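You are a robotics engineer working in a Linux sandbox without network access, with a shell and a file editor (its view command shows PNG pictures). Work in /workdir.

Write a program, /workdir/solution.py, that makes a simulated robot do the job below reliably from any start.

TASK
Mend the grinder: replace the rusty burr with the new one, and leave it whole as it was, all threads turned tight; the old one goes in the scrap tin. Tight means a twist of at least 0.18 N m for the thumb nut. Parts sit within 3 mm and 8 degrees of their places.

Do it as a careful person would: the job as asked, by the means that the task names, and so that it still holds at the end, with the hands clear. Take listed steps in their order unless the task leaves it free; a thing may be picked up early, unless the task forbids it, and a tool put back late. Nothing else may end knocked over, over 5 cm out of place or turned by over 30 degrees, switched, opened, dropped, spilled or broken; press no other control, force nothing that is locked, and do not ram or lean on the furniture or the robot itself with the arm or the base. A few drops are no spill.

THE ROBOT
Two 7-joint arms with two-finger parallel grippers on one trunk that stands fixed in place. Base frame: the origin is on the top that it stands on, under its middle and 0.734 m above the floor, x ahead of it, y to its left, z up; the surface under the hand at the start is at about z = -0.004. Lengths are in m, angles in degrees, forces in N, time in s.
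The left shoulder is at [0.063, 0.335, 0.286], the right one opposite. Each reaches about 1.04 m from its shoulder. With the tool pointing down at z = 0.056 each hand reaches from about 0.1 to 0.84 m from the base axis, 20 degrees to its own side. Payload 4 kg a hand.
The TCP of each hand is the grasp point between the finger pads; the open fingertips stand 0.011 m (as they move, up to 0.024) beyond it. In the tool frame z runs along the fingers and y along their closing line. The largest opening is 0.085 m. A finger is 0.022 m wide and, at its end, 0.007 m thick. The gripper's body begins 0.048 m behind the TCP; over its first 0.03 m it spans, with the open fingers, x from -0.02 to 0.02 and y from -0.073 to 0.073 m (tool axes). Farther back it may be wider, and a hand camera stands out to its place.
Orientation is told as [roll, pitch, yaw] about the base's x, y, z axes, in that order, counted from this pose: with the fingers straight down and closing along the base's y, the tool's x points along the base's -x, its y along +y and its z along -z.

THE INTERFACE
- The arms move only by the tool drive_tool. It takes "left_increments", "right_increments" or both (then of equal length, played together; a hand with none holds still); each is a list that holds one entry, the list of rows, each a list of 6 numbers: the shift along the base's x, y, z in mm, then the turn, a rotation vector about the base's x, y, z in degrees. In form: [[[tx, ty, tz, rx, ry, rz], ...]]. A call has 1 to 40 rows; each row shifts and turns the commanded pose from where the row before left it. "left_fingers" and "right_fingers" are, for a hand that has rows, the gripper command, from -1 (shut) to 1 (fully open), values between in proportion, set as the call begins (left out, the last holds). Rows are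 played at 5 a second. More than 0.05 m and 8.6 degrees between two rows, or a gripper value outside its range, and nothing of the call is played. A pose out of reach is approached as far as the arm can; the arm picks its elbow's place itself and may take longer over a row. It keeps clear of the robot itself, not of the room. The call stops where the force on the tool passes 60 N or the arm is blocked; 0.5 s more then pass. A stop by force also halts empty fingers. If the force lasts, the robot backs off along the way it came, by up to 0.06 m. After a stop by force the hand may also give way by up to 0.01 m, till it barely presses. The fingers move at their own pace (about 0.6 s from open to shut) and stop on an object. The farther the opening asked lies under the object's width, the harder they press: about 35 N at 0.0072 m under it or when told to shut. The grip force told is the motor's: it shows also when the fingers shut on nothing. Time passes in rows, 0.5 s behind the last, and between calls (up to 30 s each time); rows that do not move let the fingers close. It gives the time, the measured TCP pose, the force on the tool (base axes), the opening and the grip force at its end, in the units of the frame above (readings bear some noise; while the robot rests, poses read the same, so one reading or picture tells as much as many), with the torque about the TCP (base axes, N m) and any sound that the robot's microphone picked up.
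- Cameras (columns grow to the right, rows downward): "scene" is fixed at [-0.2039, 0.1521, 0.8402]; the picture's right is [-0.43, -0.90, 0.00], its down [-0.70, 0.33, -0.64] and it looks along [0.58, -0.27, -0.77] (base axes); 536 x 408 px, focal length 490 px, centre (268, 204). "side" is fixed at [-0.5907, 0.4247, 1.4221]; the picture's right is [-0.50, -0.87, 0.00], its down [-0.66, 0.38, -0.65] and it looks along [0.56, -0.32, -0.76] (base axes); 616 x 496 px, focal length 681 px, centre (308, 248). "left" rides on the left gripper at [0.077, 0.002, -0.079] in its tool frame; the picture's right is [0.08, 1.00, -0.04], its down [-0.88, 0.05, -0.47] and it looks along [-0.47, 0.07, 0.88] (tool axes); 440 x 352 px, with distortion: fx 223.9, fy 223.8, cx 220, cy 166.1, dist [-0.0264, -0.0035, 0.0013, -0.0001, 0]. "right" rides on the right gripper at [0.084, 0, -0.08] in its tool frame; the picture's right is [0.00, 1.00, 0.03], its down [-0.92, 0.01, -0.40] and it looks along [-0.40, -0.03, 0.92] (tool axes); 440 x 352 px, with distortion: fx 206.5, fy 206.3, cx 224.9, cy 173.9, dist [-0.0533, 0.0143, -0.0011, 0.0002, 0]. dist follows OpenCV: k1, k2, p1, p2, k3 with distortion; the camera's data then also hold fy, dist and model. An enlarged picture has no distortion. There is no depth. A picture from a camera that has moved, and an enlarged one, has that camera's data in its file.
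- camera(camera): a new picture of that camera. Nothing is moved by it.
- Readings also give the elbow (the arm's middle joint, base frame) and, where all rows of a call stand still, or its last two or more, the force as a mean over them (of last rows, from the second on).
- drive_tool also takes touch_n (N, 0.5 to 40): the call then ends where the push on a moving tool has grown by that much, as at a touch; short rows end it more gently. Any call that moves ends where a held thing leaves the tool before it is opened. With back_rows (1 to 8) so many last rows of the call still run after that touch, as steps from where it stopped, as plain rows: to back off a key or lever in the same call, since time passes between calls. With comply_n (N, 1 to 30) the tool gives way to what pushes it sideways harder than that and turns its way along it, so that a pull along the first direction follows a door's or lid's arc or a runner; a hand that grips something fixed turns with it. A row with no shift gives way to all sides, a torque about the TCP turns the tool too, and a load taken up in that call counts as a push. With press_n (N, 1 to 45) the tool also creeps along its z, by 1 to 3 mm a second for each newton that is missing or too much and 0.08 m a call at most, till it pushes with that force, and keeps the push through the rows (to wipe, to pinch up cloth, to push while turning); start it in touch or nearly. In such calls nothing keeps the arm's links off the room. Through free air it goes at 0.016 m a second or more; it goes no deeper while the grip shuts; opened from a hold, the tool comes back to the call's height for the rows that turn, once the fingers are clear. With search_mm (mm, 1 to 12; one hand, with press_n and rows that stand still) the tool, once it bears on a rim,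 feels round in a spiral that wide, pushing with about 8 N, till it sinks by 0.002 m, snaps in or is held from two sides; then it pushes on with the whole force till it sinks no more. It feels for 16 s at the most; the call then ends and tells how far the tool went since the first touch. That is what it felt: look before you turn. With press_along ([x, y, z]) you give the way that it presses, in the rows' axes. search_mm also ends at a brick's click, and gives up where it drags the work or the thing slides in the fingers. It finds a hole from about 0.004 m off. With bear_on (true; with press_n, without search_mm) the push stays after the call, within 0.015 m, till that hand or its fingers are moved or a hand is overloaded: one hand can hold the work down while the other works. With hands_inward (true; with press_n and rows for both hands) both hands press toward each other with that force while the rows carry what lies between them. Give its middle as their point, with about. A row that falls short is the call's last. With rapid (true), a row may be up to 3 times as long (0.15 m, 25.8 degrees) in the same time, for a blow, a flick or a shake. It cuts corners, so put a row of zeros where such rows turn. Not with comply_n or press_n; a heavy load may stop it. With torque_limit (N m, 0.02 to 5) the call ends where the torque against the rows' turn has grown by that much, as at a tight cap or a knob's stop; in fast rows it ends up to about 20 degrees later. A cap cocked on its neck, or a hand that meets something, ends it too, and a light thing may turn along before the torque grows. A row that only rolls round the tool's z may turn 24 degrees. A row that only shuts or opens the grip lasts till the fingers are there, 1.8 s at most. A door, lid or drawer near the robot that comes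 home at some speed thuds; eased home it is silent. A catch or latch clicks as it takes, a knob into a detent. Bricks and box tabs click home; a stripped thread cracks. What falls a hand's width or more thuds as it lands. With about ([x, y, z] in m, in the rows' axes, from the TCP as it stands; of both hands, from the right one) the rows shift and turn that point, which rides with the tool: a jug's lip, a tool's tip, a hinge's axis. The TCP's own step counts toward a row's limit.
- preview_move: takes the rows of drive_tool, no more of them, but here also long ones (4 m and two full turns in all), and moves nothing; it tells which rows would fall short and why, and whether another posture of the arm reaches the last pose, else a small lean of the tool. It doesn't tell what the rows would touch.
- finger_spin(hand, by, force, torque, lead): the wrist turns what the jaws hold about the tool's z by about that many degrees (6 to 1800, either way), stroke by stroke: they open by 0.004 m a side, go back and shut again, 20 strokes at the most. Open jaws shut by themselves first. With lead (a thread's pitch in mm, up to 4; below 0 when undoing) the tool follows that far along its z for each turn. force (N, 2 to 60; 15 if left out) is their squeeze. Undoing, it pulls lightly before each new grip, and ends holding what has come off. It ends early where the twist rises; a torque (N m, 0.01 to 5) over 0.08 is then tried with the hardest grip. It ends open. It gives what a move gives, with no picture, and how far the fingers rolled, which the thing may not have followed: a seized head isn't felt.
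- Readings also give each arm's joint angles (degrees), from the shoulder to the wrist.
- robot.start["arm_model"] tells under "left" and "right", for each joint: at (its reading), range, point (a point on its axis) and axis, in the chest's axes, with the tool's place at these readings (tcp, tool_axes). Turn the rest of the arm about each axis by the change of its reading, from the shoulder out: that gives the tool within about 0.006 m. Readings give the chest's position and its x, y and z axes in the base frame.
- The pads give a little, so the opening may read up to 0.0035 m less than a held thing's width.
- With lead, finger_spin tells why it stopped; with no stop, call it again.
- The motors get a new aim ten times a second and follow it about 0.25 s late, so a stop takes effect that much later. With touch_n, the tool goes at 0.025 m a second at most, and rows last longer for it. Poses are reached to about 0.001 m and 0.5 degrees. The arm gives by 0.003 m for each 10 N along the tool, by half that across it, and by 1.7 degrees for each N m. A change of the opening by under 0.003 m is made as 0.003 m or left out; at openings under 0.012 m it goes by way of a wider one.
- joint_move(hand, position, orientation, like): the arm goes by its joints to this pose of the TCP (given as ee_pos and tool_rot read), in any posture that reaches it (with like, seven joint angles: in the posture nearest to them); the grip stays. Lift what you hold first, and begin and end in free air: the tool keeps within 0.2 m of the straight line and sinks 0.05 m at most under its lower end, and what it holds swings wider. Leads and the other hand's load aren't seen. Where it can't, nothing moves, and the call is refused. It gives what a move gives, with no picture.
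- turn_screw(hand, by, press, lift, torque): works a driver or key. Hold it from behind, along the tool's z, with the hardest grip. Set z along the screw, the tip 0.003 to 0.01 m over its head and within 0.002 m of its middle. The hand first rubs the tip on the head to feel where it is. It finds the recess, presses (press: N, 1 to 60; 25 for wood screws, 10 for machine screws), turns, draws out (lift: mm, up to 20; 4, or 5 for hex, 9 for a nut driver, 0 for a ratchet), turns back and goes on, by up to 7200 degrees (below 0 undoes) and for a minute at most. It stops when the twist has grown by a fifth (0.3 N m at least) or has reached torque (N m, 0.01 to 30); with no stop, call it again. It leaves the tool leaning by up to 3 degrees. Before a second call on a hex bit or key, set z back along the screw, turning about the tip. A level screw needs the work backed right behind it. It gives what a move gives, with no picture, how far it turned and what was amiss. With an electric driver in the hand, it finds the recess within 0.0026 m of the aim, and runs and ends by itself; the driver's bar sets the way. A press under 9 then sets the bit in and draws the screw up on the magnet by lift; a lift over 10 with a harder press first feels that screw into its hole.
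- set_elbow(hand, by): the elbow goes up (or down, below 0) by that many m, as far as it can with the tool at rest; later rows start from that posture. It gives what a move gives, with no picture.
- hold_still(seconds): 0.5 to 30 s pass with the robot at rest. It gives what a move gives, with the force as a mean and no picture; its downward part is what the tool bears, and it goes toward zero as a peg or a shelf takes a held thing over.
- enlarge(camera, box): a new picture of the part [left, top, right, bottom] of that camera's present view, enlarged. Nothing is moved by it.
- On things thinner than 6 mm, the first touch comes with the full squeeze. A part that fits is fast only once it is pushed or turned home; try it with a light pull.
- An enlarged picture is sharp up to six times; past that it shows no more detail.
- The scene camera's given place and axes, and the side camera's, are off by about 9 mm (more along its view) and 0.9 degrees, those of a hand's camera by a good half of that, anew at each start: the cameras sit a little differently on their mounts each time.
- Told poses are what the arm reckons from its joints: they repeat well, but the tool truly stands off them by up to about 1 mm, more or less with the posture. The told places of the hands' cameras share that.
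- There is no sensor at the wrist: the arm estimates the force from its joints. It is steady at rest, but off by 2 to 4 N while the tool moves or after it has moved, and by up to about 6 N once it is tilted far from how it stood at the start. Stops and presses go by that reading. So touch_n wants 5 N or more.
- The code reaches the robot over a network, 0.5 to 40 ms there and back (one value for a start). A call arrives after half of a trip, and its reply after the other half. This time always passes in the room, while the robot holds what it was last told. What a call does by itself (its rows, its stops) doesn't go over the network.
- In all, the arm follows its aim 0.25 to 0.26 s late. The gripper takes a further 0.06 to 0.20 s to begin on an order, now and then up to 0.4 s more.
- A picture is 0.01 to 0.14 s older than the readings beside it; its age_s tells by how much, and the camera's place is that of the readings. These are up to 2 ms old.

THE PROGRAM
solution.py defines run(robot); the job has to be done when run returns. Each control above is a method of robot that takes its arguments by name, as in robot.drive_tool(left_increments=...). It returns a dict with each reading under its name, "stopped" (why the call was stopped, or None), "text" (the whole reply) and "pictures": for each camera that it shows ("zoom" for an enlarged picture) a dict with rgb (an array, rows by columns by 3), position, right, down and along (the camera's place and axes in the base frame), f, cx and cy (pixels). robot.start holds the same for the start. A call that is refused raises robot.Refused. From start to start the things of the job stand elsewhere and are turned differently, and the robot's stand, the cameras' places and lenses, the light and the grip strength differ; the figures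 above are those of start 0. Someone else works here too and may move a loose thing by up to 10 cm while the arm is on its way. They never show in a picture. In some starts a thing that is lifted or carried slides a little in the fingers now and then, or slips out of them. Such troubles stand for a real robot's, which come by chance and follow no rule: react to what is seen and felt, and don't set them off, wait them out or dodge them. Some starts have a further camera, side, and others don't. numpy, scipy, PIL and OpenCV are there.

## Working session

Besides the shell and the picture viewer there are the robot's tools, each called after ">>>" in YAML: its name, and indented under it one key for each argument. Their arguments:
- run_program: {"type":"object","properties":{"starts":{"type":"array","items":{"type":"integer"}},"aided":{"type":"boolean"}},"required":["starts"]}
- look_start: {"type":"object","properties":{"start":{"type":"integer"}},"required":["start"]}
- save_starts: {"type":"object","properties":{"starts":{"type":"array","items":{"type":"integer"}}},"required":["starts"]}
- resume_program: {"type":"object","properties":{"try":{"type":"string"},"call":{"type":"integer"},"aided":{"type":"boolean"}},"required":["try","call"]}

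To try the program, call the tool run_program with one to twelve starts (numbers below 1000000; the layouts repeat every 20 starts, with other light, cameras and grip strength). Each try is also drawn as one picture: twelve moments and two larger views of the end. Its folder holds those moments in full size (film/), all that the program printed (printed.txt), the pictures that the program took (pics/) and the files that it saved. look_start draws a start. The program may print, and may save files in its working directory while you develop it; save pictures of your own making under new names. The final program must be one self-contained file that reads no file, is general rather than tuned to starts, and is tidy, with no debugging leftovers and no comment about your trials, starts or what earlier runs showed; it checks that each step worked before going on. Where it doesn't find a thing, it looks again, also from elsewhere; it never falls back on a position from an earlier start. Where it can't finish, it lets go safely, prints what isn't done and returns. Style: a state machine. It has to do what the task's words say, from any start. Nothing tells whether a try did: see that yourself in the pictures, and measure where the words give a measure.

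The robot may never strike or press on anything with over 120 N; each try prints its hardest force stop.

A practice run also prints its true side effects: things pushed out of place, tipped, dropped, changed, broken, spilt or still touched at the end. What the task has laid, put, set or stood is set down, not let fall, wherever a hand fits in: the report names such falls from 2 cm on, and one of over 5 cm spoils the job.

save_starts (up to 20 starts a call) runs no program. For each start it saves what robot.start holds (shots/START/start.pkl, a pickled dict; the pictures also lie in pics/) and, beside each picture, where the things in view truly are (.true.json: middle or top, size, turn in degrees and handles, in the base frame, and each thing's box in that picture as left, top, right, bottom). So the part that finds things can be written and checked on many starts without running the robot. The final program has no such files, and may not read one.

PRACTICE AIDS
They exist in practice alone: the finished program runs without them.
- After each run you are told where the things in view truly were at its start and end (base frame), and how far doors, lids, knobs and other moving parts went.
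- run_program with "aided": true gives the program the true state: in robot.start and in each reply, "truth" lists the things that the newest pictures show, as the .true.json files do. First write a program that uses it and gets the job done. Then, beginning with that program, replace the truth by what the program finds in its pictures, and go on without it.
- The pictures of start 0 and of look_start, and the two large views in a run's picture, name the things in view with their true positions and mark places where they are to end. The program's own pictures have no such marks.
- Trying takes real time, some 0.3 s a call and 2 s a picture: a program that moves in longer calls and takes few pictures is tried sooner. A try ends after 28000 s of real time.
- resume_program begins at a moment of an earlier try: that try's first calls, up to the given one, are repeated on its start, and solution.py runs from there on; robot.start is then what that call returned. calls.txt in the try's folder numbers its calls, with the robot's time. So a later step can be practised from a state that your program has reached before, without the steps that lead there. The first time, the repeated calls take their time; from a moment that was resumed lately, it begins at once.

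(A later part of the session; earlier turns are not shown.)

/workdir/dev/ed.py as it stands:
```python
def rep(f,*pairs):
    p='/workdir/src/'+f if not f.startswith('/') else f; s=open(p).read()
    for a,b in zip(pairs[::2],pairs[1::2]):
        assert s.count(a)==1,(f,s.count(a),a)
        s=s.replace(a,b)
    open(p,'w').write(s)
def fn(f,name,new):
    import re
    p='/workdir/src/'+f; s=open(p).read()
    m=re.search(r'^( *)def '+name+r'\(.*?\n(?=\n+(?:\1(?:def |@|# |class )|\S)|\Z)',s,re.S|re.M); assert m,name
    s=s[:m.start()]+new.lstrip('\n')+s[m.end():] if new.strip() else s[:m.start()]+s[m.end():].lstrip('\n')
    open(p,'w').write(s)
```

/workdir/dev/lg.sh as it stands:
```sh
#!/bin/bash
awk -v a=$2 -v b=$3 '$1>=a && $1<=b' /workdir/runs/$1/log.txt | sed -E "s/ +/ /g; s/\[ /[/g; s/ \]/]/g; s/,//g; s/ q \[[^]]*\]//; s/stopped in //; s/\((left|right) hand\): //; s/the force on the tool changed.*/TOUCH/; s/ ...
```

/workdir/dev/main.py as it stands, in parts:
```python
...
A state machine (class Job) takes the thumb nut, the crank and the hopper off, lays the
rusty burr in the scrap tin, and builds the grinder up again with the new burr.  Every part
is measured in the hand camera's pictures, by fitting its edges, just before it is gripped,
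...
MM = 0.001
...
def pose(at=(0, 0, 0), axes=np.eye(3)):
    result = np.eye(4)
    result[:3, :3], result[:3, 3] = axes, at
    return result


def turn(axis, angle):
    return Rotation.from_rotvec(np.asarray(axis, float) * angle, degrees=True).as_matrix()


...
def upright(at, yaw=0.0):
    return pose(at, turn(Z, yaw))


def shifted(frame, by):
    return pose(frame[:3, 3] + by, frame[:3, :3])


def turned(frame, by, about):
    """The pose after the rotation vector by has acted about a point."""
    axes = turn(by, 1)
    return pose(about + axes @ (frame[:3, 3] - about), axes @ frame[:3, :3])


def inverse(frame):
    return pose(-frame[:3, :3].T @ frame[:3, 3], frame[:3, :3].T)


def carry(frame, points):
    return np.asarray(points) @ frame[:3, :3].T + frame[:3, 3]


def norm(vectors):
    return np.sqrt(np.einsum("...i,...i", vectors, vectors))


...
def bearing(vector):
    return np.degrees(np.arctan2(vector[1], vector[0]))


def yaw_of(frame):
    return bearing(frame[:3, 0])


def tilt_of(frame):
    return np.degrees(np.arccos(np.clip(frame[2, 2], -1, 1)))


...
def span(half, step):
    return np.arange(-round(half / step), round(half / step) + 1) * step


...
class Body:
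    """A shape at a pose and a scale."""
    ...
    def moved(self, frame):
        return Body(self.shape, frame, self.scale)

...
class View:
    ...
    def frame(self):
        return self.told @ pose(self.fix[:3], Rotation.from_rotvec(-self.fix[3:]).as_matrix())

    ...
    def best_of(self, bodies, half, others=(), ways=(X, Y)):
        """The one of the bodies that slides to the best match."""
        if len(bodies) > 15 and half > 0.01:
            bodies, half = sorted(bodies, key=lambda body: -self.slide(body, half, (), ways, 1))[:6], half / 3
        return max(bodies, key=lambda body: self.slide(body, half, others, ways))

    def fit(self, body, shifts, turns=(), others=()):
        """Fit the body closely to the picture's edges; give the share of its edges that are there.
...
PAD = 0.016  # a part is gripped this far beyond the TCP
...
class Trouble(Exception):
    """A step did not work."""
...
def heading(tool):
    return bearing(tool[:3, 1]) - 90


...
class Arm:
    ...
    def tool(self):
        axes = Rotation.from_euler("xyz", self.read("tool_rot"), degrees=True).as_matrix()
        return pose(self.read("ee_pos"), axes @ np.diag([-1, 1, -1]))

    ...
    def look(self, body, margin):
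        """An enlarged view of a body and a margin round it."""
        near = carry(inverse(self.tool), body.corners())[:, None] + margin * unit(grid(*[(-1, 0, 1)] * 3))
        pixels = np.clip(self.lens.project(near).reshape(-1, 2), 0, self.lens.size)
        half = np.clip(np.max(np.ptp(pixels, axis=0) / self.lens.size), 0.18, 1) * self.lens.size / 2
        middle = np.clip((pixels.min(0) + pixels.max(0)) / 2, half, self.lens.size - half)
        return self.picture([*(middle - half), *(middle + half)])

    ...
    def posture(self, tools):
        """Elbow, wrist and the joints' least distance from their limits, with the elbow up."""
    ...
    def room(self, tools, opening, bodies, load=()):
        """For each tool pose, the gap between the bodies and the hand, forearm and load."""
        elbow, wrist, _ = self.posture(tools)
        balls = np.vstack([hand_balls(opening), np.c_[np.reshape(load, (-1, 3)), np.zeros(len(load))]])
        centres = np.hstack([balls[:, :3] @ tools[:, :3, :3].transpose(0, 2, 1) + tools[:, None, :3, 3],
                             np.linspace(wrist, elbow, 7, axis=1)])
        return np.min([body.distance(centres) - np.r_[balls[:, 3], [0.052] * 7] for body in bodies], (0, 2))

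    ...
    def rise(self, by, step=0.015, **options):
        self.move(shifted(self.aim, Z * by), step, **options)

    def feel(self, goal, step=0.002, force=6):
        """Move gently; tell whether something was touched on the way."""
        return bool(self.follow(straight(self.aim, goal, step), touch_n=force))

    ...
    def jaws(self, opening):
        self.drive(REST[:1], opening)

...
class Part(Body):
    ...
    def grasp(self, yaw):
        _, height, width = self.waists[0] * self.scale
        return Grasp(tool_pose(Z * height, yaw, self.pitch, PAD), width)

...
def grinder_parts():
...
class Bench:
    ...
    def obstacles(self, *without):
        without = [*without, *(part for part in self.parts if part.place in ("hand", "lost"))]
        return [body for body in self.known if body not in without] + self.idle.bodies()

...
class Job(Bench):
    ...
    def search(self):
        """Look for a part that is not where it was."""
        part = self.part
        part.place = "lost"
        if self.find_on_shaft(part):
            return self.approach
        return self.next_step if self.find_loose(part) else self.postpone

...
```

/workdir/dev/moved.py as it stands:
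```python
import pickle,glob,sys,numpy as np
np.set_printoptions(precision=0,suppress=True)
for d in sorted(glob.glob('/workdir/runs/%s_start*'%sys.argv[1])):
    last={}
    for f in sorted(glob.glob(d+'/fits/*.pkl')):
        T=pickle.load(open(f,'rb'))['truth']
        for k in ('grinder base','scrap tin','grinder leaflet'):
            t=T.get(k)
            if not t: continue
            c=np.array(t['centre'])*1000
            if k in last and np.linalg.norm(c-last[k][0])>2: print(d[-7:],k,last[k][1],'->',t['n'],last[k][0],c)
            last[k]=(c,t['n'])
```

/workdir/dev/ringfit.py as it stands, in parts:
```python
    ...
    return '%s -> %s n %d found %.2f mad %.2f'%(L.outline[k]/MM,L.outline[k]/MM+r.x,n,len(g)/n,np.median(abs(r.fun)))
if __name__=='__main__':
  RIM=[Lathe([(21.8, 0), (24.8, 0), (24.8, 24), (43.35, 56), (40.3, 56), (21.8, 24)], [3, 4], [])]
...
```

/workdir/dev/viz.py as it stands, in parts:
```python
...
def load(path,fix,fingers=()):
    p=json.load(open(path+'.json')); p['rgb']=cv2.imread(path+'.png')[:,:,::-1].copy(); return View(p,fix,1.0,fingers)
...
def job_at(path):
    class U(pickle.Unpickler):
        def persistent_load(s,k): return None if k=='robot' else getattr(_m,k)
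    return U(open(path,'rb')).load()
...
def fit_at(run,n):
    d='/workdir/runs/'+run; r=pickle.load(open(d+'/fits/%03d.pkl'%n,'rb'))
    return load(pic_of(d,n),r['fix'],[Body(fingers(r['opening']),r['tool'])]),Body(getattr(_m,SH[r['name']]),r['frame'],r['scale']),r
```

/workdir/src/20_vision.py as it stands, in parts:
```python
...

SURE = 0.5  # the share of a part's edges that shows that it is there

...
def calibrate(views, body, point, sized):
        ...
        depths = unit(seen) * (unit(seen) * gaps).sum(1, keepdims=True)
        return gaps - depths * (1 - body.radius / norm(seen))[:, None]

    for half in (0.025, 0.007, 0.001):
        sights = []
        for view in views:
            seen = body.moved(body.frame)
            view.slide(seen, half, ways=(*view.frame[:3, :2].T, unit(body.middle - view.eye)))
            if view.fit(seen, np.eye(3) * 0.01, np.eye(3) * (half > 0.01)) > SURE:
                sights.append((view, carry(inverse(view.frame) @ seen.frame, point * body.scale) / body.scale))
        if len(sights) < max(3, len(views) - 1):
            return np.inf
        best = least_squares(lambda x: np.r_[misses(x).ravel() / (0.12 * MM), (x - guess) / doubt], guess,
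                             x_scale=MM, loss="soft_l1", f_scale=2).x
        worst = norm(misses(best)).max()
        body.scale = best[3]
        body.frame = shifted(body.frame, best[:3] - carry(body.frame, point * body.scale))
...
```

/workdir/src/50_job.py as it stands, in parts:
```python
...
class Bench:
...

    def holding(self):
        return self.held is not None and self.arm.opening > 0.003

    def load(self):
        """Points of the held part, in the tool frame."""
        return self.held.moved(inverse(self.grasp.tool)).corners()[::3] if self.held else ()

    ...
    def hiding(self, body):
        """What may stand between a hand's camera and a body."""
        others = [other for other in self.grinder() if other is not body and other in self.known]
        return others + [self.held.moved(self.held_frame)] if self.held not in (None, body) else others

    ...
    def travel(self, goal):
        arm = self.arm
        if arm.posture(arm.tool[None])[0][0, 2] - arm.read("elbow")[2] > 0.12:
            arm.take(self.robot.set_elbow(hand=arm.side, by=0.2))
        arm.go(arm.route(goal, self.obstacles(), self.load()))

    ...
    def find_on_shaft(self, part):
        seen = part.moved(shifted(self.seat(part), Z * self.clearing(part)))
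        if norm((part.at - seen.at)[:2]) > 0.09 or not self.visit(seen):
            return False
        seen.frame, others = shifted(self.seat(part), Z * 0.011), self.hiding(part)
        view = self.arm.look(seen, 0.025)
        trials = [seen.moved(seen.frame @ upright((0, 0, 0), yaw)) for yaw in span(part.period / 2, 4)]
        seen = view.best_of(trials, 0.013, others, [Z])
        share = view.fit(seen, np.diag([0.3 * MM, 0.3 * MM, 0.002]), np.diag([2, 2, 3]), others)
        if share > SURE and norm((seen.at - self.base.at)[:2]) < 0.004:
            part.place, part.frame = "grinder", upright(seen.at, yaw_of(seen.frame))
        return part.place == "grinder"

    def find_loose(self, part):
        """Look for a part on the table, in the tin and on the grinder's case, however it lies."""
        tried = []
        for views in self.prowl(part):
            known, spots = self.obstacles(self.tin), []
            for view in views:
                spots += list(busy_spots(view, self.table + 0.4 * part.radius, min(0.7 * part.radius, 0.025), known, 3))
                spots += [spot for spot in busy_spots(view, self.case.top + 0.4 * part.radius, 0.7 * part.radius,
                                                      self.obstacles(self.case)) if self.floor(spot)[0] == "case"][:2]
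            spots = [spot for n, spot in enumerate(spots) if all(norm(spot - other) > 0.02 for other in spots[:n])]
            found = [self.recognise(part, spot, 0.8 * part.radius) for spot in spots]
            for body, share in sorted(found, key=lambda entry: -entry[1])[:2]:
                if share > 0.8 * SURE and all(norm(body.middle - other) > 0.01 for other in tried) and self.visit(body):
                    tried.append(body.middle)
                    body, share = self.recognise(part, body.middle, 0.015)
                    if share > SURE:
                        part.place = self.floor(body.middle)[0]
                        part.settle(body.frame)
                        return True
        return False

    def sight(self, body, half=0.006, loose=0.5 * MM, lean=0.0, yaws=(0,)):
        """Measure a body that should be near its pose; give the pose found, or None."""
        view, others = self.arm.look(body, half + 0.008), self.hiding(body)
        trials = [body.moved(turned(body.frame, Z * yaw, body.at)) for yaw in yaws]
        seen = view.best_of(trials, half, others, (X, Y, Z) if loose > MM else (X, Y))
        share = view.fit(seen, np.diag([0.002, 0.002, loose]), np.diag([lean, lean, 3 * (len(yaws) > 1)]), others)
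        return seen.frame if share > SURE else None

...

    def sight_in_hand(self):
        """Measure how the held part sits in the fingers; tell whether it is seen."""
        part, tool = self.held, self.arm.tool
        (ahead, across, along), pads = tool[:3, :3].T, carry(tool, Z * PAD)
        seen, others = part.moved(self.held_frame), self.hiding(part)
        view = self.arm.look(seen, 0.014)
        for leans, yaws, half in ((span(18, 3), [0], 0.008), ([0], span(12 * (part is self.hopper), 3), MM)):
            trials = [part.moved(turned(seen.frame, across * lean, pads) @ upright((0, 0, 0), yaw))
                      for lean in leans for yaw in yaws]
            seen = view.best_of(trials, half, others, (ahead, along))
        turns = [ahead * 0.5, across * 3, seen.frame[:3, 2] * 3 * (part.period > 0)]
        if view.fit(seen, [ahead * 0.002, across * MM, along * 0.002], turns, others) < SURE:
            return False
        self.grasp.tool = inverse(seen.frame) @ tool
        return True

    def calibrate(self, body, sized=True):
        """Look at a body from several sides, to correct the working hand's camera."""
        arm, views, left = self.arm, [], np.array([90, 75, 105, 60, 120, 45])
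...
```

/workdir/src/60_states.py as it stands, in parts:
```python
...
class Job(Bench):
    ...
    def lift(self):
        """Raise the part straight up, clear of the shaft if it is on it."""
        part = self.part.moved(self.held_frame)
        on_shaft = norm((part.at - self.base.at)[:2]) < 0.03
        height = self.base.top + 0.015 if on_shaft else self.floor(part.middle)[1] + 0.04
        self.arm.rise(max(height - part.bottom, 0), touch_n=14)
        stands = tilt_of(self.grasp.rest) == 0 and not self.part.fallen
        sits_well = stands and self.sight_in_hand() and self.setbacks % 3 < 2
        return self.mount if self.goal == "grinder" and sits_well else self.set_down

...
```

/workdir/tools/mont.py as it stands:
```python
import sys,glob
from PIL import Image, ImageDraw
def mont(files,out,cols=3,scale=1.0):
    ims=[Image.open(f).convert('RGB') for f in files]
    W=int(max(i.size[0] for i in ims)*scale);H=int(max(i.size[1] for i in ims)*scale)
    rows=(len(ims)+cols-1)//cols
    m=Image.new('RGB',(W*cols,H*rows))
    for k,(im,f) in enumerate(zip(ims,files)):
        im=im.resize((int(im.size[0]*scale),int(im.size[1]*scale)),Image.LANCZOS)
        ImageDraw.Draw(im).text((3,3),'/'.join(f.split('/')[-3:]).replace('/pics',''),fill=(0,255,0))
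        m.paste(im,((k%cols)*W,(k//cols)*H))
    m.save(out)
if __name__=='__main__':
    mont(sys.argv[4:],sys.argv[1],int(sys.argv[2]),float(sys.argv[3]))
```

```bash
cd /workdir; dev/lg.sh 022_start9 253 258 | grep -v STATE; for s in 9 10; do awk '/STATE tighten/{p=1} /STATE check/{p=0} p' runs/022_start$s/log.txt | sed -n 's/.*Mz \([-0-9.]*\) w.*/\1/p' | paste - - - | awk '{printf "%.2f(%.2f) ",$2-$3,$2-$1}'; grep 'fit sight thumb' runs/022_start$s/log.txt | tail -3 | sed 's/.*nutyaw//' | tr '\n' ' '; echo; done; grep -h 'in_hand grinder crank' runs/022_start*/log.txt | sed 's/.*crank//' | cut -c1-5,26-; grep -h ' 0\.[34][0-9] \[' runs/022_start{9,10}/log.txt | cut -c1-130
```

```text
253 538  l 3 [484.3 176.9 239.6] [0.5 3.1 -100.4] F [0.4 -0.4 0.4] Mz -0.12 w 25.3 40.0 
254 538 fit sight_in_hand thumb nut 0.70 [484.9 176.7 206.7] yaw -69.7 tilt 10.7 ERR [-0.4 -3. -4.9] yaw -165 tilt(true) 3 nutyaw 95.0
255 540  l 5 [484.4 176.5 226.3] [0.4 -7.4 -100.6] F [-0.4 0.2 0.3] Mz 0.03 w 25.3 39.7 
256 542  l 10 {touch_n: 6} [483.8 175.5 212.3] [0.5 -7.8 -100.6] F [-0.7 -0.6 1.3] Mz 0.06 w 25.3 39.3 ["row 8 TOUCH
257 548  l 27 [482.3 168.1 212.1] [0.7 -8.0 67.7] F [-1.3 4.4 3.4] Mz -0.01 w 25.3 40.0 
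257 548 TROUBLE start_thread Trouble(the hand did not follow) [(start_thread 1473)]
258 549  l 2 [482.3 168.1 212.1] [0.7 -8.0 67.7] F [-1.3 4.5 3.4] Mz -0.02 w 25.3 39.4 
0.24(0.10) 0.07(0.04) 0.32(0.30) 0.35(0.43) 0.00(0.20)  138.0  137.0  125.0 
0.36(0.42) 0.38(0.31) 0.00(-0.01)  -101.0  -107.0  -122.0 
 0.65 yaw 153.0 tilt 3.0 ERR [-1.5  0.7 -1.2] yaw -0 tilt(true) 3
 0.70 yaw -90.2 tilt 0.4 ERR [-0.2 -1.1 -0.6] yaw -0 tilt(true) 1
 0.87 yaw -90.1 tilt 0.6 ERR [-0.8 -1.4 -0.7] yaw -0 tilt(true) 0
 0.83 yaw 152.6 tilt 0.7 ERR [-1.5  1.  -0.5] yaw -0 tilt(true) 1
 0.73 yaw -74.4 tilt 2.8 ERR [-0.2 -0.3 -1. ] yaw 1 tilt(true) 4
 0.86 yaw -0.6 tilt 1.0 ERR [ 0.3 -0.1 -0.9] yaw 0 tilt(true) 1
 0.73.8] yaw 30.4 tilt 3.1 ERR [ 0.5 -0.  -1.2] yaw -1 tilt(true) 3
 0.90.4] yaw 120.2 tilt 0.1 ERR [-0.8  0.  -1.4] yaw 0 tilt(true) 0
 0.86 yaw 157.9 tilt 2.5 ERR [-2.8  0.3 -1.3] yaw -0 tilt(true) 3
 0.88 yaw 30.1 tilt 0.3 ERR [ 1.   1.7 -1.1] yaw 0 tilt(true) 1
 0.88 yaw 29.6 tilt 1.1 ERR [ 1.1  1.2 -0.5] yaw -0 tilt(true) 0
 0.89 yaw 24.6 tilt 1.2 ERR [ 0.3  0.5 -0.4] yaw -0 tilt(true) 0
 0.86 yaw 157.5 tilt 3.9 ERR [-2.1 -0.1 -0.7] yaw -1 tilt(true) 5
126   280 fit sight burr 0.48 [483.  171.2  83.7] yaw 0.0 tilt 0.0 ERR [-0.  -0.8  1.5] yaw -158 tilt(true) 0
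213   446 fit recognise grinder crank 0.39 [464.8 -61.1   4.2] yaw 38.8 tilt 74.0 ERR [ 3.9 -5.  -0.4] yaw 14 tilt(true) 0
213   446 fit recognise grinder crank 0.39 [469.2 -67.5   6. ] yaw 22.2 tilt 79.0 ERR [-1.2  4.8 -0.7] yaw -3 tilt(true) 0
213   446 fit recognise grinder crank 0.36 [544.2 -31.4   7.2] yaw -152.1 tilt 87.2 ERR [-3.2  5.2 -2. ] yaw -177 tilt(true) 0
214   446 fit recognise grinder crank 0.38 [545.2 -32.    6.4] yaw -151.6 tilt 76.6 ERR [-1.9  3.9  0.3] yaw -177 tilt(true) 0
214   446 fit recognise grinder crank 0.39 [469.  -67.7   6.3] yaw 22.1 tilt 78.9 ERR [-1.3  4.5 -0.5] yaw -3 tilt(true) 0
214   446 fit recognise grinder crank 0.44 [462.4 -52.6   7.7] yaw 28.5 tilt 92.2 ERR [ 3.7 -4.8 -3. ] yaw 4 tilt(true) 0
216   446 fit recognise grinder crank 0.45 [193.4  51.3   8.3] yaw 0.6 tilt 90.5 ERR [-267.7   77.8   -2. ] yaw -24 tilt(true) 0
219   468 fit recognise grinder crank 0.37 [463.3 -61.6   6.3] yaw 37.5 tilt 74.4 ERR [ 2.7 -6.5  0.9] yaw 12 tilt(true) 0
219   468 fit recognise grinder crank 0.35 [469.1 -66.7   3.7] yaw 22.8 tilt 76.5 ERR [-1.7  5.7 -0.5] yaw -2 tilt(true) 0
219   468 fit recognise grinder crank 0.45 [461.5 -53.8   5.3] yaw 29.8 tilt 89.2 ERR [ 2.6 -5.  -3.5] yaw 5 tilt(true) 0
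219   468 fit recognise grinder crank 0.42 [530.3 -22.7   7.4] yaw -157.6 tilt 89.7 ERR [ -5.2 -11.4  -3. ] yaw 177 tilt(true) 0
130   276 fit sight burr 0.49 [489.8  53.5  75.6] yaw 0.0 tilt 0.0 ERR [-0.2 -0.5 -0.5] yaw -153 tilt(true) 0
```

```bash
cd /workdir; grep 'in_hand thumb' runs/02[12]_start*/log.txt | sed -E 's/runs.//; s/.log.txt//; s/ +/ /g; s/fit sight_in_hand thumb nut//; s/\[[^]]*\] yaw [-0-9.]* tilt / tilt /; s/yaw [-0-9]* tilt\(true\)/true/; s/nutyaw.*//' | awk 'NR%3==0 || /^022/'; python tools/mont.py /tmp/m.png 3 1 runs/022_start9/fits/254.jpg $(grep -h 'in_hand thumb' runs/022_start10/log.txt | awk '{printf "runs/022_start10/fits/%03d.jpg\n",$1}' | tail -2)
```

```text
021_start1: 78 189  0.81  tilt 0.7 ERR [-1.1 -0. 1.8] true 1 
021_start1:264 568  0.80  tilt 0.3 ERR [-1. -0.3 1.9] true 0 
021_start2:244 488  0.81  tilt 0.4 ERR [-0.9 -1.5 -1.4] true 0 
021_start2:299 591  0.76  tilt 4.6 ERR [ 1. -0.9 -1.3] true 1 
021_start3:214 470  0.86  tilt 0.1 ERR [-0.5 -0.9 0.4] true 0 
021_start5:158 240  0.81  tilt 2.4 ERR [ 0.1 -0.1 -0.7] true 3 
021_start5:289 480  0.84  tilt 0.5 ERR [ 0.4 -0.3 -0.3] true 0 
021_start5:434 653  0.82  tilt 1.2 ERR [0.5 0.1 0. ] true 1 
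021_start5:522 758  0.81  tilt 0.8 ERR [-0.2 -0. -0.7] true 1 
021_start5:693 959  0.81  tilt 1.4 ERR [-0.5 -0.4 -0.7] true 1 
021_start5:777 1061  0.77  tilt 5.9 ERR [-0. -0.1 -0.8] true 6 
021_start5:918 1230  0.86  tilt 0.5 ERR [ 0.4 0.2 -0.2] true 1 
021_start6: 88 219  0.77  tilt 6.9 ERR [ 0.1 -0.7 -0.1] true 6 
021_start7:213 446  0.83  tilt 0.2 ERR [-0.4 0.1 0.3] true 0 
022_start10: 87 197  0.79  tilt 6.1 ERR [-0.4 -0.9 -1.4] true 1 
022_start10: 89 201  0.81  tilt 3.5 ERR [-0.6 0.8 0.4] true 5 
022_start10:212 430  0.72  tilt 1.4 ERR [-0.3 -1. -1.7] true 0 
022_start10:217 437  0.69  tilt 0.2 ERR [ 0.2 -1. -1.3] true 1 
022_start11: 78 173  0.78  tilt 0.6 ERR [-1. -0.3 -0. ] true 1 
022_start11: 81 181  0.89  tilt 4.8 ERR [-0.3 0.5 -0.7] true 1 
022_start8: 84 204  0.84  tilt 3.9 ERR [-1.4 -0.7 -1.8] true 1 
022_start8: 86 208  0.84  tilt 0.6 ERR [-0.9 -0.8 -2.1] true 5 
022_start9: 83 197  0.67  tilt 6.5 ERR [ 0.6 -2. -1.4] true 1 
022_start9: 85 203  0.80  tilt 10.9 ERR [-1.3 0.7 -0.6] true 5 
022_start9:249 527  0.73  tilt 3.2 ERR [ 6.2 3.5 -9.5] true 0 
022_start9:254 538  0.70  tilt 10.7 ERR [-0.4 -3. -4.9] true 3 
022_start9:271 568  0.72  tilt 2.5 ERR [ 0.7 -0.4 0.5] true 0 
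022_start9:276 573  0.79  tilt 1.9 ERR [1.1 0. 0.9] true 3 
```

View /tmp/m.png

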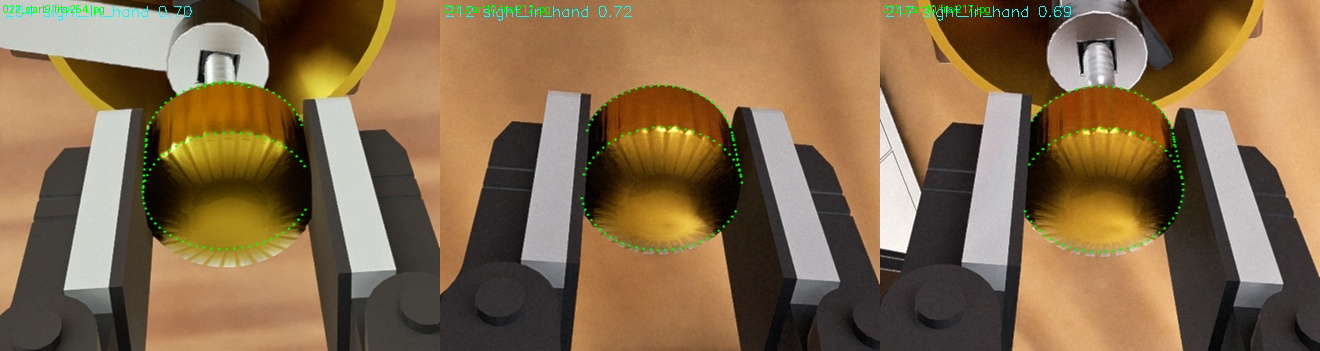

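```bash
cd /workdir/dev; cat > t2.py <<'E'
from viz import *
H={'thumb nut':11.3-9.25,'burr':35.5-19.25,'brass hopper':28}
for d in sorted(glob.glob('/workdir/runs/02[12]_start*')):
    o=[]
    for f in sorted(glob.glob(d+'/fits/*.pkl')):
        r=pickle.load(open(f,'rb'))
        if r['who']!='sight_in_hand' or r['name'] not in H: continue
        g=carry(r['tool'],Z*PAD); t=min([r['truth'][k] for k in (r['name'],'rusty '+r['name']) if k in r['truth']],key=lambda t:norm(g-t['centre']))
        e=(t['centre']-g)*1000+Z*H[r['name']]*r['scale']
        if norm(e)>2.6: o.append('%s %s%s t%d'%(f[-7:-4],r['name'][-3:],np.round(e@turn(Z,heading(r['tool']))).astype(int),t['tilt']))
    print(d[-11:],*o[:7])
E
python t2.py
```

```text
/021_start0 155 urr[ 3  0 -1] t11
/021_start1 182 urr[ 6  1 -1] t15
/021_start2 126 urr[5 0 2] t18 180 per[ 0 -1 -3] t1
/021_start3 135 urr[4 0 1] t14
/021_start4 076 nut[ 1 -1 -4] t1
/021_start5 158 nut[ 1  0 -4] t3 161 nut[ 1  0 -4] t3 698 nut[ 1  0 -3] t1
/021_start6
/021_start7
022_start10
022_start11 154 urr[  3  -1 -60] t0 205 urr[-16   0  21] t106 219 urr[-4  0 28] t25
/022_start8 122 per[  1   1 -28] t1
/022_start9 083 nut[ 0  0 -4] t1 085 nut[ 0  0 -3] t5
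```

```bash
cd /workdir/dev; cat > inhand.py <<'E'
from viz import *
from ringfit import ring_res
P={p.name:p for p in grinder_parts()}; N={'thumb nut':'thumb nut','burr':'new burr','brass hopper':'hopper','grinder crank':'crank'}
D=[]
for f in sorted(glob.glob('/workdir/runs/02[12]_start*/fits/???.pkl')):
    r=pickle.load(open(f,'rb'))
    if r['who']!='sight_in_hand' or r['opening']<.012: continue
    v,b,r=fit_at(f.split('/')[-3],int(f[-7:-4])); g=carry(r['tool'],Z*PAD)
    t=min([r['truth'][k] for k in (r['name'],'rusty '+r['name']) if k in r['truth']],key=lambda t:norm(g-t['centre']))
    p=P[N[r['name']]]; p.scale=b.scale
    if t['tilt']<22: D.append((v,r,t,r['tool']@inverse(p.grasp(round((heading(r['tool'])-yaw_of(b.frame))/5)*5).tool),p))
def go(v,seen,tool,lean,half,k):
    (ahead,across,along),pads=tool[:3,:3].T,carry(tool,Z*PAD)
    seen=v.best_of([seen.moved(turned(seen.frame,across*l,pads)) for l in span(lean,3)],half,(),(ahead,along))
    return v.fit(seen,[ahead*.002*k,across*MM*k,along*.002*k],[ahead*.5*k,across*3*k,seen.frame[:3,2]*3]),seen
def test(name,fun,shapes={}):
    E={}
    for v,r,t,f0,p in D:
        if shapes and p.name not in shapes: continue
        s,b=fun(v,Body(shapes.get(p.name,p.shape),f0,r['scale']),r['tool']); c=b.moved(pose()).middle
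        e=(carry(b.frame,c)-t['centre'])@turn(Z,heading(r['tool']))*1000; E.setdefault(t['name'],[]).append([*e,tilt_of(b.frame)-t['tilt'],s])
    print(name)
    for k,e in E.items(): e=np.array(e); print('  %-14s'%k,len(e),'mean',e.mean(0).round(1),'rms',np.sqrt((e[:,:4]**2).mean(0)).round(1),'max',abs(e[:,:4]).max(0).round(1),'min %.2f'%e[:,4].min())
if __name__=='__main__':
    test('wide',lambda v,b,T:go(v,b,T,18,.008,1))
    def two(v,b,T,k):
        a,c=go(v,b,T,0,.001,k),go(v,b,T,18,.008,k); return c if c[0]>a[0]+.1 else a
    test('two .25',lambda v,b,T:two(v,b,T,.25))
E
python inhand.py
```

```text
wide
  thumb nut      57 mean [ 0.4 -0.  -0.8  1.3  0.8] rms [1.3 0.5 1.8 2.9] max [7.  1.2 9.3 6. ] min 0.69
  grinder crank  40 mean [ 1.   0.1 -0.5  0.   0.9] rms [1.3 0.4 1.8 1.2] max [3.5 1.  4.8 2.9] min 0.65
  brass hopper   36 mean [ 0.1  0.2 -0.3  0.1  0.9] rms [0.4 0.4 0.9 0.4] max [1.2 1.  1.7 0.9] min 0.84
  rusty burr     18 mean [ 0.1 -0.1 -2.5  1.7  0.7] rms [1.5 0.4 4.4 4.9] max [ 4.7  1.   9.6 18.4] min 0.56
  burr           32 mean [-0.4  0.1 -2.4  0.2  0.8] rms [0.8 0.5 4.1 1.7] max [ 1.6  1.1 10.1  3.7] min 0.64
two .25
  thumb nut      57 mean [-0.2 -0.   0.1 -0.1  0.8] rms [0.8 0.5 0.9 0.8] max [1.7 1.3 2.3 4.5] min 0.60
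  grinder crank  40 mean [ 0.7  0.1  0.1 -0.4  0.8] rms [1.1 0.4 1.3 1.5] max [2.4 1.  3.7 3.5] min 0.63
  brass hopper   36 mean [ 0.1  0.2 -0.3  0.1  0.9] rms [0.4 0.4 0.9 0.3] max [1.2 1.  1.7 0.8] min 0.84
  rusty burr     18 mean [-0.1 -0.1  0.   0.1  0.7] rms [0.4 0.4 0.9 0.7] max [0.9 0.8 2.  1. ] min 0.58
  burr           32 mean [-0.6  0.   0.  -0.1  0.8] rms [0.8 0.5 0.7 0.8] max [1.6 1.2 2.1 1.2] min 0.68
```

```bash
cd /workdir/dev; cat > t1.py <<'E'
from ed import *
fn('50_job.py','sight_in_hand','''
    def sight_in_hand(self):
        """Measure how the held part sits in the fingers: much as before, unless it has clearly slid.
        Tell whether it is seen."""
        part, tool = self.held, self.arm.tool
        (ahead, across, along), pads = tool[:3, :3].T, carry(tool, Z * PAD)
        view, others, found = self.arm.look(part.moved(self.held_frame), 0.014), self.hiding(part), []
        for lean, half, doubt in ((0, 1.5 * MM, 0), (18, 0.008, 0.1)):
            trials = [part.moved(turned(self.held_frame, across * angle, pads)) for angle in span(lean, 3)]
            seen = view.best_of(trials, half, others, (0.4 * ahead, Z))
            turns = [0.15 * ahead, 50 * part.radius * across, 3 * (part.period > 0) * seen.frame[:3, 2]]
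            share = view.fit(seen, 0.5 * MM * np.array([ahead, 0.5 * across, along]), turns, others)
            found.append((share - doubt, seen))
        share, seen = max(found, key=lambda entry: entry[0])
        if share > LIKELY:
            self.grasp.tool = inverse(seen.frame) @ tool
        return share > LIKELY
''')
fn('50_job.py','holding','''
    def holding(self):
        """Whether the fingers are on the held part: not shut on nothing, nor on the shaft."""
        over_shaft = norm((carry(self.arm.tool, Z * PAD) - self.base.at)[:2]) < 0.018
        return self.held is not None and self.arm.opening > (self.grasp.width - 0.0035 if over_shaft else 0.002)
''')
rep('20_vision.py',"SURE = 0.5  # the share of a part's edges that shows that it is there","""# The share of a part's edges that shows that it is there: where it is expected, and anywhere else.
LIKELY, SURE = 0.43, 0.55""","(half > 0.01)) > SURE","(half > 0.01)) > LIKELY")
rep('50_job.py','if share > SURE and norm((seen.at','if share > LIKELY and norm((seen.at','share > 0.8 * SURE','share > LIKELY','return seen.frame if share > SURE','return seen.frame if share > LIKELY')
rep('60_states.py','others) < SURE','others) < LIKELY',
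'''        self.arm.rise(max(height - part.bottom, 0), touch_n=14)
''','''        self.arm.rise(max(height - part.bottom, 0), touch_n=10)
        if not self.holding():
            raise Trouble(f"the {self.part.name} left the fingers")
''','''        arm = self.arm
        arm.jaws(max(''','''        """Open the fingers, once they no longer pull on the shaft, and raise the hand."""
        arm = self.arm
        if 0.002 < arm.opening < 0.012:
            arm.feel(shifted(arm.aim, -Z * 0.12), 0.004, 7)
        arm.jaws(max(''')
E
python t1.py; echo "drop low 8 7 6 5 4 end3" > mode.txt; python build.py hooks.py
```

```text
(no output)
```

>>> run_program:
  starts: [12,13,14,15]
  aided: true

```text
start 12: the program ran to its end; ended at 923 s after 533 calls; force stops 0; side effects: none; picture: runs/023_start12/film.png
truly, at the start (base frame, m): grinder base middle [0.188, -0.133, 0.093], turned -104.0 degrees; burr middle [0.193, 0.151, 0.018], turned -75.0 degrees; brass hopper middle [0.188, -0.133, 0.123], turned -104.0 degrees; grinder crank middle [0.178, -0.173, 0.177], turned -104.0 degrees; thumb nut middle [0.188, -0.133, 0.185], turned 68.0 degrees; rusty burr middle [0.188, -0.133, 0.102], turned -104.0 degrees; scrap top [0.226, -0.319, 0.002], turned -86.0 degrees; grinder leaflet middle [0.489, -0.087, 0.131], turned -76.0 degrees; scrap tin middle [0.226, -0.319, 0.011], turned -86.0 degrees
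truly, at the end (base frame, m): grinder base middle [0.187, -0.132, 0.093], turned -104.0 degrees; burr middle [0.205, 0.227, 0.018], turned 148.0 degrees; brass hopper middle [0.255, 0.077, 0.038], turned 138.0 degrees; grinder crank middle [0.053, 0.13, 0.014], turned 103.0 degrees; thumb nut middle [0.366, -0.194, 0.007], turned -43.0 degrees; rusty burr middle [0.225, -0.32, 0.022], turned 47.0 degrees; scrap top [0.226, -0.319, 0.002], turned -86.0 degrees; grinder leaflet middle [0.536, -0.075, 0.131], turned -77.0 degrees
Not done: new burr to the grinder; hopper to the grinder; crank to the grinder; thumb nut to the grinder

start 13: the program ran to its end; ended at 1603 s after 1072 calls; force stops 0; side effects: none; picture: runs/023_start13/film.png
truly, at the start (base frame, m): grinder base middle [0.263, 0.1, 0.091], turned -81.0 degrees; burr middle [0.187, 0.254, 0.016], turned -102.0 degrees; brass hopper middle [0.263, 0.1, 0.122], turned -81.0 degrees; grinder crank middle [0.27, 0.06, 0.177], turned -81.0 degrees; thumb nut middle [0.263, 0.1, 0.183], turned 84.0 degrees; rusty burr middle [0.263, 0.1, 0.101], turned -81.0 degrees; scrap top [0.213, -0.169, 0.001], turned -80.0 degrees; grinder leaflet middle [0.519, 0.039, 0.129], turned -93.0 degrees; scrap tin middle [0.213, -0.169, 0.009], turned -80.0 degrees
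truly, at the end (base frame, m): grinder base middle [0.264, 0.1, 0.091], turned -81.0 degrees; burr middle [0.187, 0.254, 0.016], turned -102.0 degrees; brass hopper middle [0.342, -0.128, 0.037], turned -134.0 degrees; grinder crank middle [0.27, 0.24, 0.004], turned -33.0 degrees; thumb nut middle [0.036, 0.163, 0.006], turned -125.0 degrees; rusty burr middle [0.146, -0.139, 0.021], turned -114.0 degrees; scrap top [0.213, -0.169, 0.001], turned -81.0 degrees
Not done: rusty burr to the tin; new burr to the grinder; hopper to the grinder; crank to the grinder; thumb nut to the grinder

start 14: the program ran to its end; ended at 1216 s after 529 calls; force stops 0; side effects: none; picture: runs/023_start14/film.png
truly, at the start (base frame, m): grinder base middle [0.557, 0.024, 0.089], turned 86.0 degrees; burr middle [0.418, -0.26, 0.016], turned 69.0 degrees; brass hopper middle [0.557, 0.024, 0.119], turned 86.0 degrees; grinder crank middle [0.56, 0.063, 0.172], turned 86.0 degrees; thumb nut middle [0.557, 0.024, 0.178], turned -82.0 degrees; rusty burr middle [0.557, 0.024, 0.099], turned 86.0 degrees; scrap top [0.398, 0.195, 0.001], turned 92.0 degrees; scrap tin middle [0.398, 0.195, 0.011], turned 92.0 degrees; grinder leaflet middle [0.217, 0.014, 0.13], turned 88.0 degrees
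truly, at the end (base frame, m): grinder base middle [0.557, 0.024, 0.089], turned 86.0 degrees; burr middle [0.557, 0.024, 0.099], turned 13.0 degrees; brass hopper middle [0.378, -0.156, 0.036], turned -170.0 degrees; grinder crank middle [0.495, -0.117, 0.012], turned 25.0 degrees; thumb nut middle [0.413, -0.087, 0.006], turned 116.0 degrees; rusty burr middle [0.413, 0.2, 0.02], turned -119.0 degrees; scrap top [0.412, 0.199, 0.001], turned 90.0 degrees; scrap tin middle [0.412, 0.199, 0.011], turned 90.0 degrees; grinder leaflet middle [0.24, 0.039, 0.13], turned 92.0 degrees

start 15: the program ran to its end; ended at 304 s after 149 calls; force stops 0; side effects: none; picture: runs/023_start15/film.png
truly, at the start (base frame, m): grinder base middle [0.229, -0.022, 0.086], turned -90.0 degrees; burr middle [0.186, 0.217, 0.013], turned -97.0 degrees; brass hopper middle [0.229, -0.022, 0.116], turned -90.0 degrees; grinder crank middle [0.229, -0.061, 0.17], turned -90.0 degrees; thumb nut middle [0.229, -0.022, 0.175], turned -90.0 degrees; rusty burr middle [0.229, -0.022, 0.096], turned -90.0 degrees; scrap top [0.168, -0.199, -0.002], turned -105.0 degrees; grinder leaflet middle [0.47, 0.069, 0.127], turned -97.0 degrees
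truly, at the end (base frame, m): grinder base middle [0.229, -0.022, 0.086], turned -90.0 degrees; burr middle [0.186, 0.217, 0.013], turned -97.0 degrees; brass hopper middle [0.229, -0.022, 0.116], turned -90.0 degrees; grinder crank middle [0.229, -0.062, 0.168], turned -90.0 degrees; thumb nut middle [0.066, 0.148, 0.003], turned 43.0 degrees; rusty burr middle [0.229, -0.022, 0.096], turned -90.0 degrees; scrap top [0.168, -0.199, -0.002], turned -105.0 degrees; scrap tin middle [0.168, -0.199, 0.007], turned -105.0 degrees; grinder leaflet middle [0.47, 0.069, 0.127], turned -97.0 degrees
Not done: thumb nut to the table; crank to the table; hopper to the table; rusty burr to the tin; new burr to the grinder; hopper to the grinder; crank to the grinder; thumb nut to the grinder
```

```bash
cd /workdir; cat > dev/flow.py <<'E'
import glob,sys,re
for d in sorted(glob.glob('/workdir/runs/%s*'%sys.argv[1])):
    o=[];last=None;n=0
    for l in open(d+'/log.txt'):
        w=l.split()
        if 'STATE' in l:
            part=' '.join(w[4:-3])
            if part!=last: o.append('\n  '+part.upper()); last=part; n=0
            if w[3] in('search','postpone','give_up','finish') or (w[3] in ('set_down','mount','tighten')): n+=1; o.append(w[3][:4]+w[0]) if n<14 else 0
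        elif 'TROUBLE' in l and n<14:
            m=re.search(r"(\w+)\(['\"](.*?)['\"]\) \[",l); t=(m.group(2) if m else l[20:]); t=re.sub(r'stopped in row \d+ \(\w+ hand\): ','',t); o.append('!%s:%s<%s>'%(w[0],w[3][:4],t[:22] if 'held thing' in t or 'force on' in t else t[:48]))
    print(d.split('/')[-1],l.split()[1]+'s',' '.join(o))
E
python dev/flow.py 023
```

```text
023_start12 923s 
  THUMB NUT !2:star<it found no way there; nothing moved> !23:surv<the scrap tin is not to be seen> set_95 !99:set_<TEST DROP> sear102 
  CRANK set_121 !125:set_<TEST DROP> sear128 set_159 
  HOPPER set_175 !179:set_<TEST DROP> sear182 
  RUSTY BURR set_205 !209:set_<TEST DROP> sear212 !340:sear<there is no clear way for the hand> sear343 set_377 set_391 set_406 
  NEW BURR moun427 !431:moun<TEST DROP> sear434 set_461 set_475 moun490 !491:moun<the hand did not follow> set_494 !495:set_<the hand did not follow> moun498 !499:moun<the hand did not follow> moun502 !503:moun<the hand did not follow> set_506 !507:set_<the hand did not follow> moun510 !511:moun<the hand did not follow> moun514 !515:moun<the hand did not follow> set_518 !519:set_<the hand did not follow> moun522 !523:moun<the hand did not follow>
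023_start13 1603s 
  THUMB NUT set_85 !90:set_<TEST DROP> sear93 
  CRANK set_113 !117:set_<TEST DROP> sear120 
  HOPPER set_139 !143:set_<TEST DROP> sear146 
  RUSTY BURR set_178 !182:set_<TEST DROP> sear185 !224:sear<there is no clear way for the hand> sear227 !332:sear<there is no clear way for the hand> sear335 sear427 !471:sear<there is no clear way for the hand> sear474 sear520 !612:sear<there is no clear way for the hand> sear615 !645:sear<the hand did not follow> sear648 !684:sear<the hand did not follow> sear687 !745:grip<the fingers missed the rusty burr> sear751 !842:sear<there is no clear way for the hand> sear845 sear918 !960:sear<there is no clear way for the hand>
023_start14 1216s 
  THUMB NUT set_93 !97:set_<TEST DROP> sear100 
  CRANK set_119 !123:set_<TEST DROP> sear126 sear139 sear151 sear164 sear178 sear191 !218:grip<the fingers met something on their way to the cr> set_228 
  HOPPER set_244 !248:set_<TEST DROP> sear251 set_271 !272:set_<the arm was blocked (forearm on something outsid> set_274 !278:set_<the hopper did not come down on the table> set_280 !283:set_<the hopper did not come down on the table> set_285 !289:set_<the hopper did not come down on the table> set_291 sear298 set_433 
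  RUSTY BURR set_449 !453:set_<TEST DROP> sear456 set_473 
  NEW BURR moun494 !498:moun<TEST DROP> sear501 moun519
023_start15 304s 
  THUMB NUT set_99 !104:set_<TEST DROP> sear107 set_127 !127:set_<there is no room to put the thumb nut down> set_129 !129:set_<there is no room to put the thumb nut down> set_131 !131:set_<there is no room to put the thumb nut down> set_133 !133:set_<there is no room to put the thumb nut down> set_135 !135:set_<there is no room to put the thumb nut down> set_137 !137:set_<there is no room to put the thumb nut down> set_139 !139:set_<there is no room to put the thumb nut down> set_141 !141:set_<there is no room to put the thumb nut down> set_143 !143:set_<there is no room to put the thumb nut down> set_145 !145:set_<there is no room to put the thumb nut down> give145
```

```bash
cd /workdir; python dev/moved.py 023; grep -E '^ *(1|2|3|4|488|489|491|492) ' runs/023_start12/log.txt | grep -v STATE| sed -E 's/ +/ /g' | cut -c1-220; echo; grep -E '^ *(270|271|272|275|277|278) ' runs/023_start14/log.txt | grep -v -E 'STATE|TROUB'| sed -E 's/ +/ /g' | cut -c1-200; cd dev; cat > t2.py <<'E'
from viz import *
j=job_at('/workdir/runs/023_start15/state/127_set_down.pkl'); P=j.grasp.rest@j.grasp.tool; print(bearing([-P[2,2],P[2,0]]),tilt_of(j.grasp.rest),P[:3,3]*1000, tilt_of(j.nut.frame))
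T=np.array([upright([.35,.2,0],y)@P for y in range(0,360,30)]); print(j.arm.posture(T)[2],j.arm.room(T,.04,j.obstacles())*1000)
E
python t2.py
```

```text
start12 grinder leaflet 121 -> 132 [489. -87. 131.] [537. -75. 131.]
start14 grinder leaflet 216 -> 224 [217.  14. 130.] [215.  15. 130.]
start14 scrap tin 267 -> 277 [398. 197.  11.] [412. 199.  11.]
start14 grinder leaflet 267 -> 277 [214.  15. 130.] [274.  30. 130.]
start14 grinder leaflet 282 -> 287 [272.  30. 130.] [269.  30. 130.]
start14 grinder leaflet 293 -> 298 [268.  30. 130.] [259.  31. 130.]
start14 grinder leaflet 328 -> 331 [259.  31. 130.] [241.  39. 130.]
 1 2 . drive l 8 {'left_fingers': 1.0} [450.5 -83.7 429.1] [-0.2, -0.1, -0.1] F [1.1, 0.5, -1.5] Mz -0.03 w 85.0 0.0 q [ 46 43 -1 18 1 118 133] 
 2 2 TROUBLE start Refused('it found no way there; nothing moved') [('start', 1265), ('stow', 771), ('call', 1598), ('call', 68), ('_answer', 54)]
 3 3 . drive l 2 [450.5 -83.7 429.1] [-0.2, -0.1, -0.1] F [1.0, 0.4, -1.5] Mz -0.02 w 85.0 0.0 q [ 46 43 -1 18 1 118 133] 
 4 10 . drive l 32 [361.2 419.3 421.5] [0.3, 15.1, -164.7] F [0.5, -1.9, -1.4] Mz 0.24 w 85.0 0.1 q [ 11 -12 21 97 5 79 -5] 
488 874 . drive r 1 {'right_fingers': -1.0} [309.7 202.5 48.3] [0.1, 29.9, -58.9] F [-0.5, -1.4, 0.9] Mz 0.09 w 16.8 45.2 q [ 40 50 -16 91 150 -32 -85] 
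489 877 . drive r 5 {'touch_n': 10} [310.1 202.4 87.2] [0.2, 29.9, -58.9] F [0.0, -0.5, -0.1] Mz 0.1 w 16.8 44.7 q [ 40 46 -16 90 152 -36 -88] 
491 880 . drive r 28 [278.7 145.6 179.3] [-0.1, 29.5, -146.7] F [0.9, -0.4, -1.9] Mz 0.38 w 16.8 44.5 q [ 122 42 72 110 131 -33 -175] ["right hand out of reach, approached as far as the arm can: row 14 (row 14: the arm w
491 880 TROUBLE mount Trouble('the hand did not follow') [('mount', 1446), ('stand_off', 973), ('_travel2', 1659), ('travel', 954), ('go', 743)]
492 881 . drive r 2 [279.6 145.5 179.3] [0.0, 29.5, -146.6] F [0.9, -0.5, -2.3] Mz 0.32 w 16.8 44.8 q [ 122 42 72 110 131 -33 -175] 

270 633 . drive r 1 {'right_fingers': -1.0} [434.5 44.9 37.7] [-1.0, 6.6, -148.8] F [0.5, 2.8, 1.0] Mz -0.01 w 48.1 34.0 q [-124 -45 -159 95 -24 36 9] 
271 636 . drive r 5 {'touch_n': 10} [434.8 45. 78.9] [-1.0, 6.5, -148.8] F [0.8, 1.8, -1.8] Mz -0.21 w 48.1 34.1 q [-121 -42 -153 94 -26 42 10] 
272 642 . drive r 22 [395.8 -9.6 100.7] [-2.7, 49.9, 93.3] F [0.7, 1.6, -2.9] Mz -0.23 w 48.1 33.6 q [ -95 -81 -102 59 -28 100 -110] ['the right forearm leant on something, up to 68 N', 'hardest press
275 647 . set_e r 0 {'by': 0.2} [396.1 -9.9 100.8] [-2.7, 49.9, 93.2] F [0.9, 0.2, -3.1] Mz -0.09 w 48.1 33.8 q [-113 -63 -163 60 16 94 -143] ['right hand out of reach, approached as far as the arm ca
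277 649 fit sight_in_hand brass hopper 0.75 [395.9 -33.9 51.2] yaw -2.2 tilt 26.2 ERR [ 0.4 -0.1 0.2] yaw 124 tilt(true) 26
277 649 fit sight_in_hand brass hopper 0.75 [395.9 -33.9 51.3] yaw -2.5 tilt 26.2 ERR [ 0.4 -0. 0.2] yaw 123 tilt(true) 26
278 652 . drive r 4 {'touch_n': 9} [396.9 -25.7 44.4] [0.5, 55.8, 91.1] F [0.1, 0.7, 0.3] Mz -0.01 w 48.1 33.7 q [-111 -75 -148 53 4 98 -137] ['hardest press of base, trunk or arm so far: 67 N', 'stop
61.528873244485496 90.0 [-15.52   7.75  24.62] 179.84007145351381
[ 20.02  10.46  -2.26  -1.97  -0.01  13.61  17.69 -15.   -26.2  -30.2  -23.74 -15.  ] [-74.05  17.39  19.3  -43.96  -8.59 -68.46 -59.64 -59.64 -41.42 -14.73  12.82  -1.94]
```

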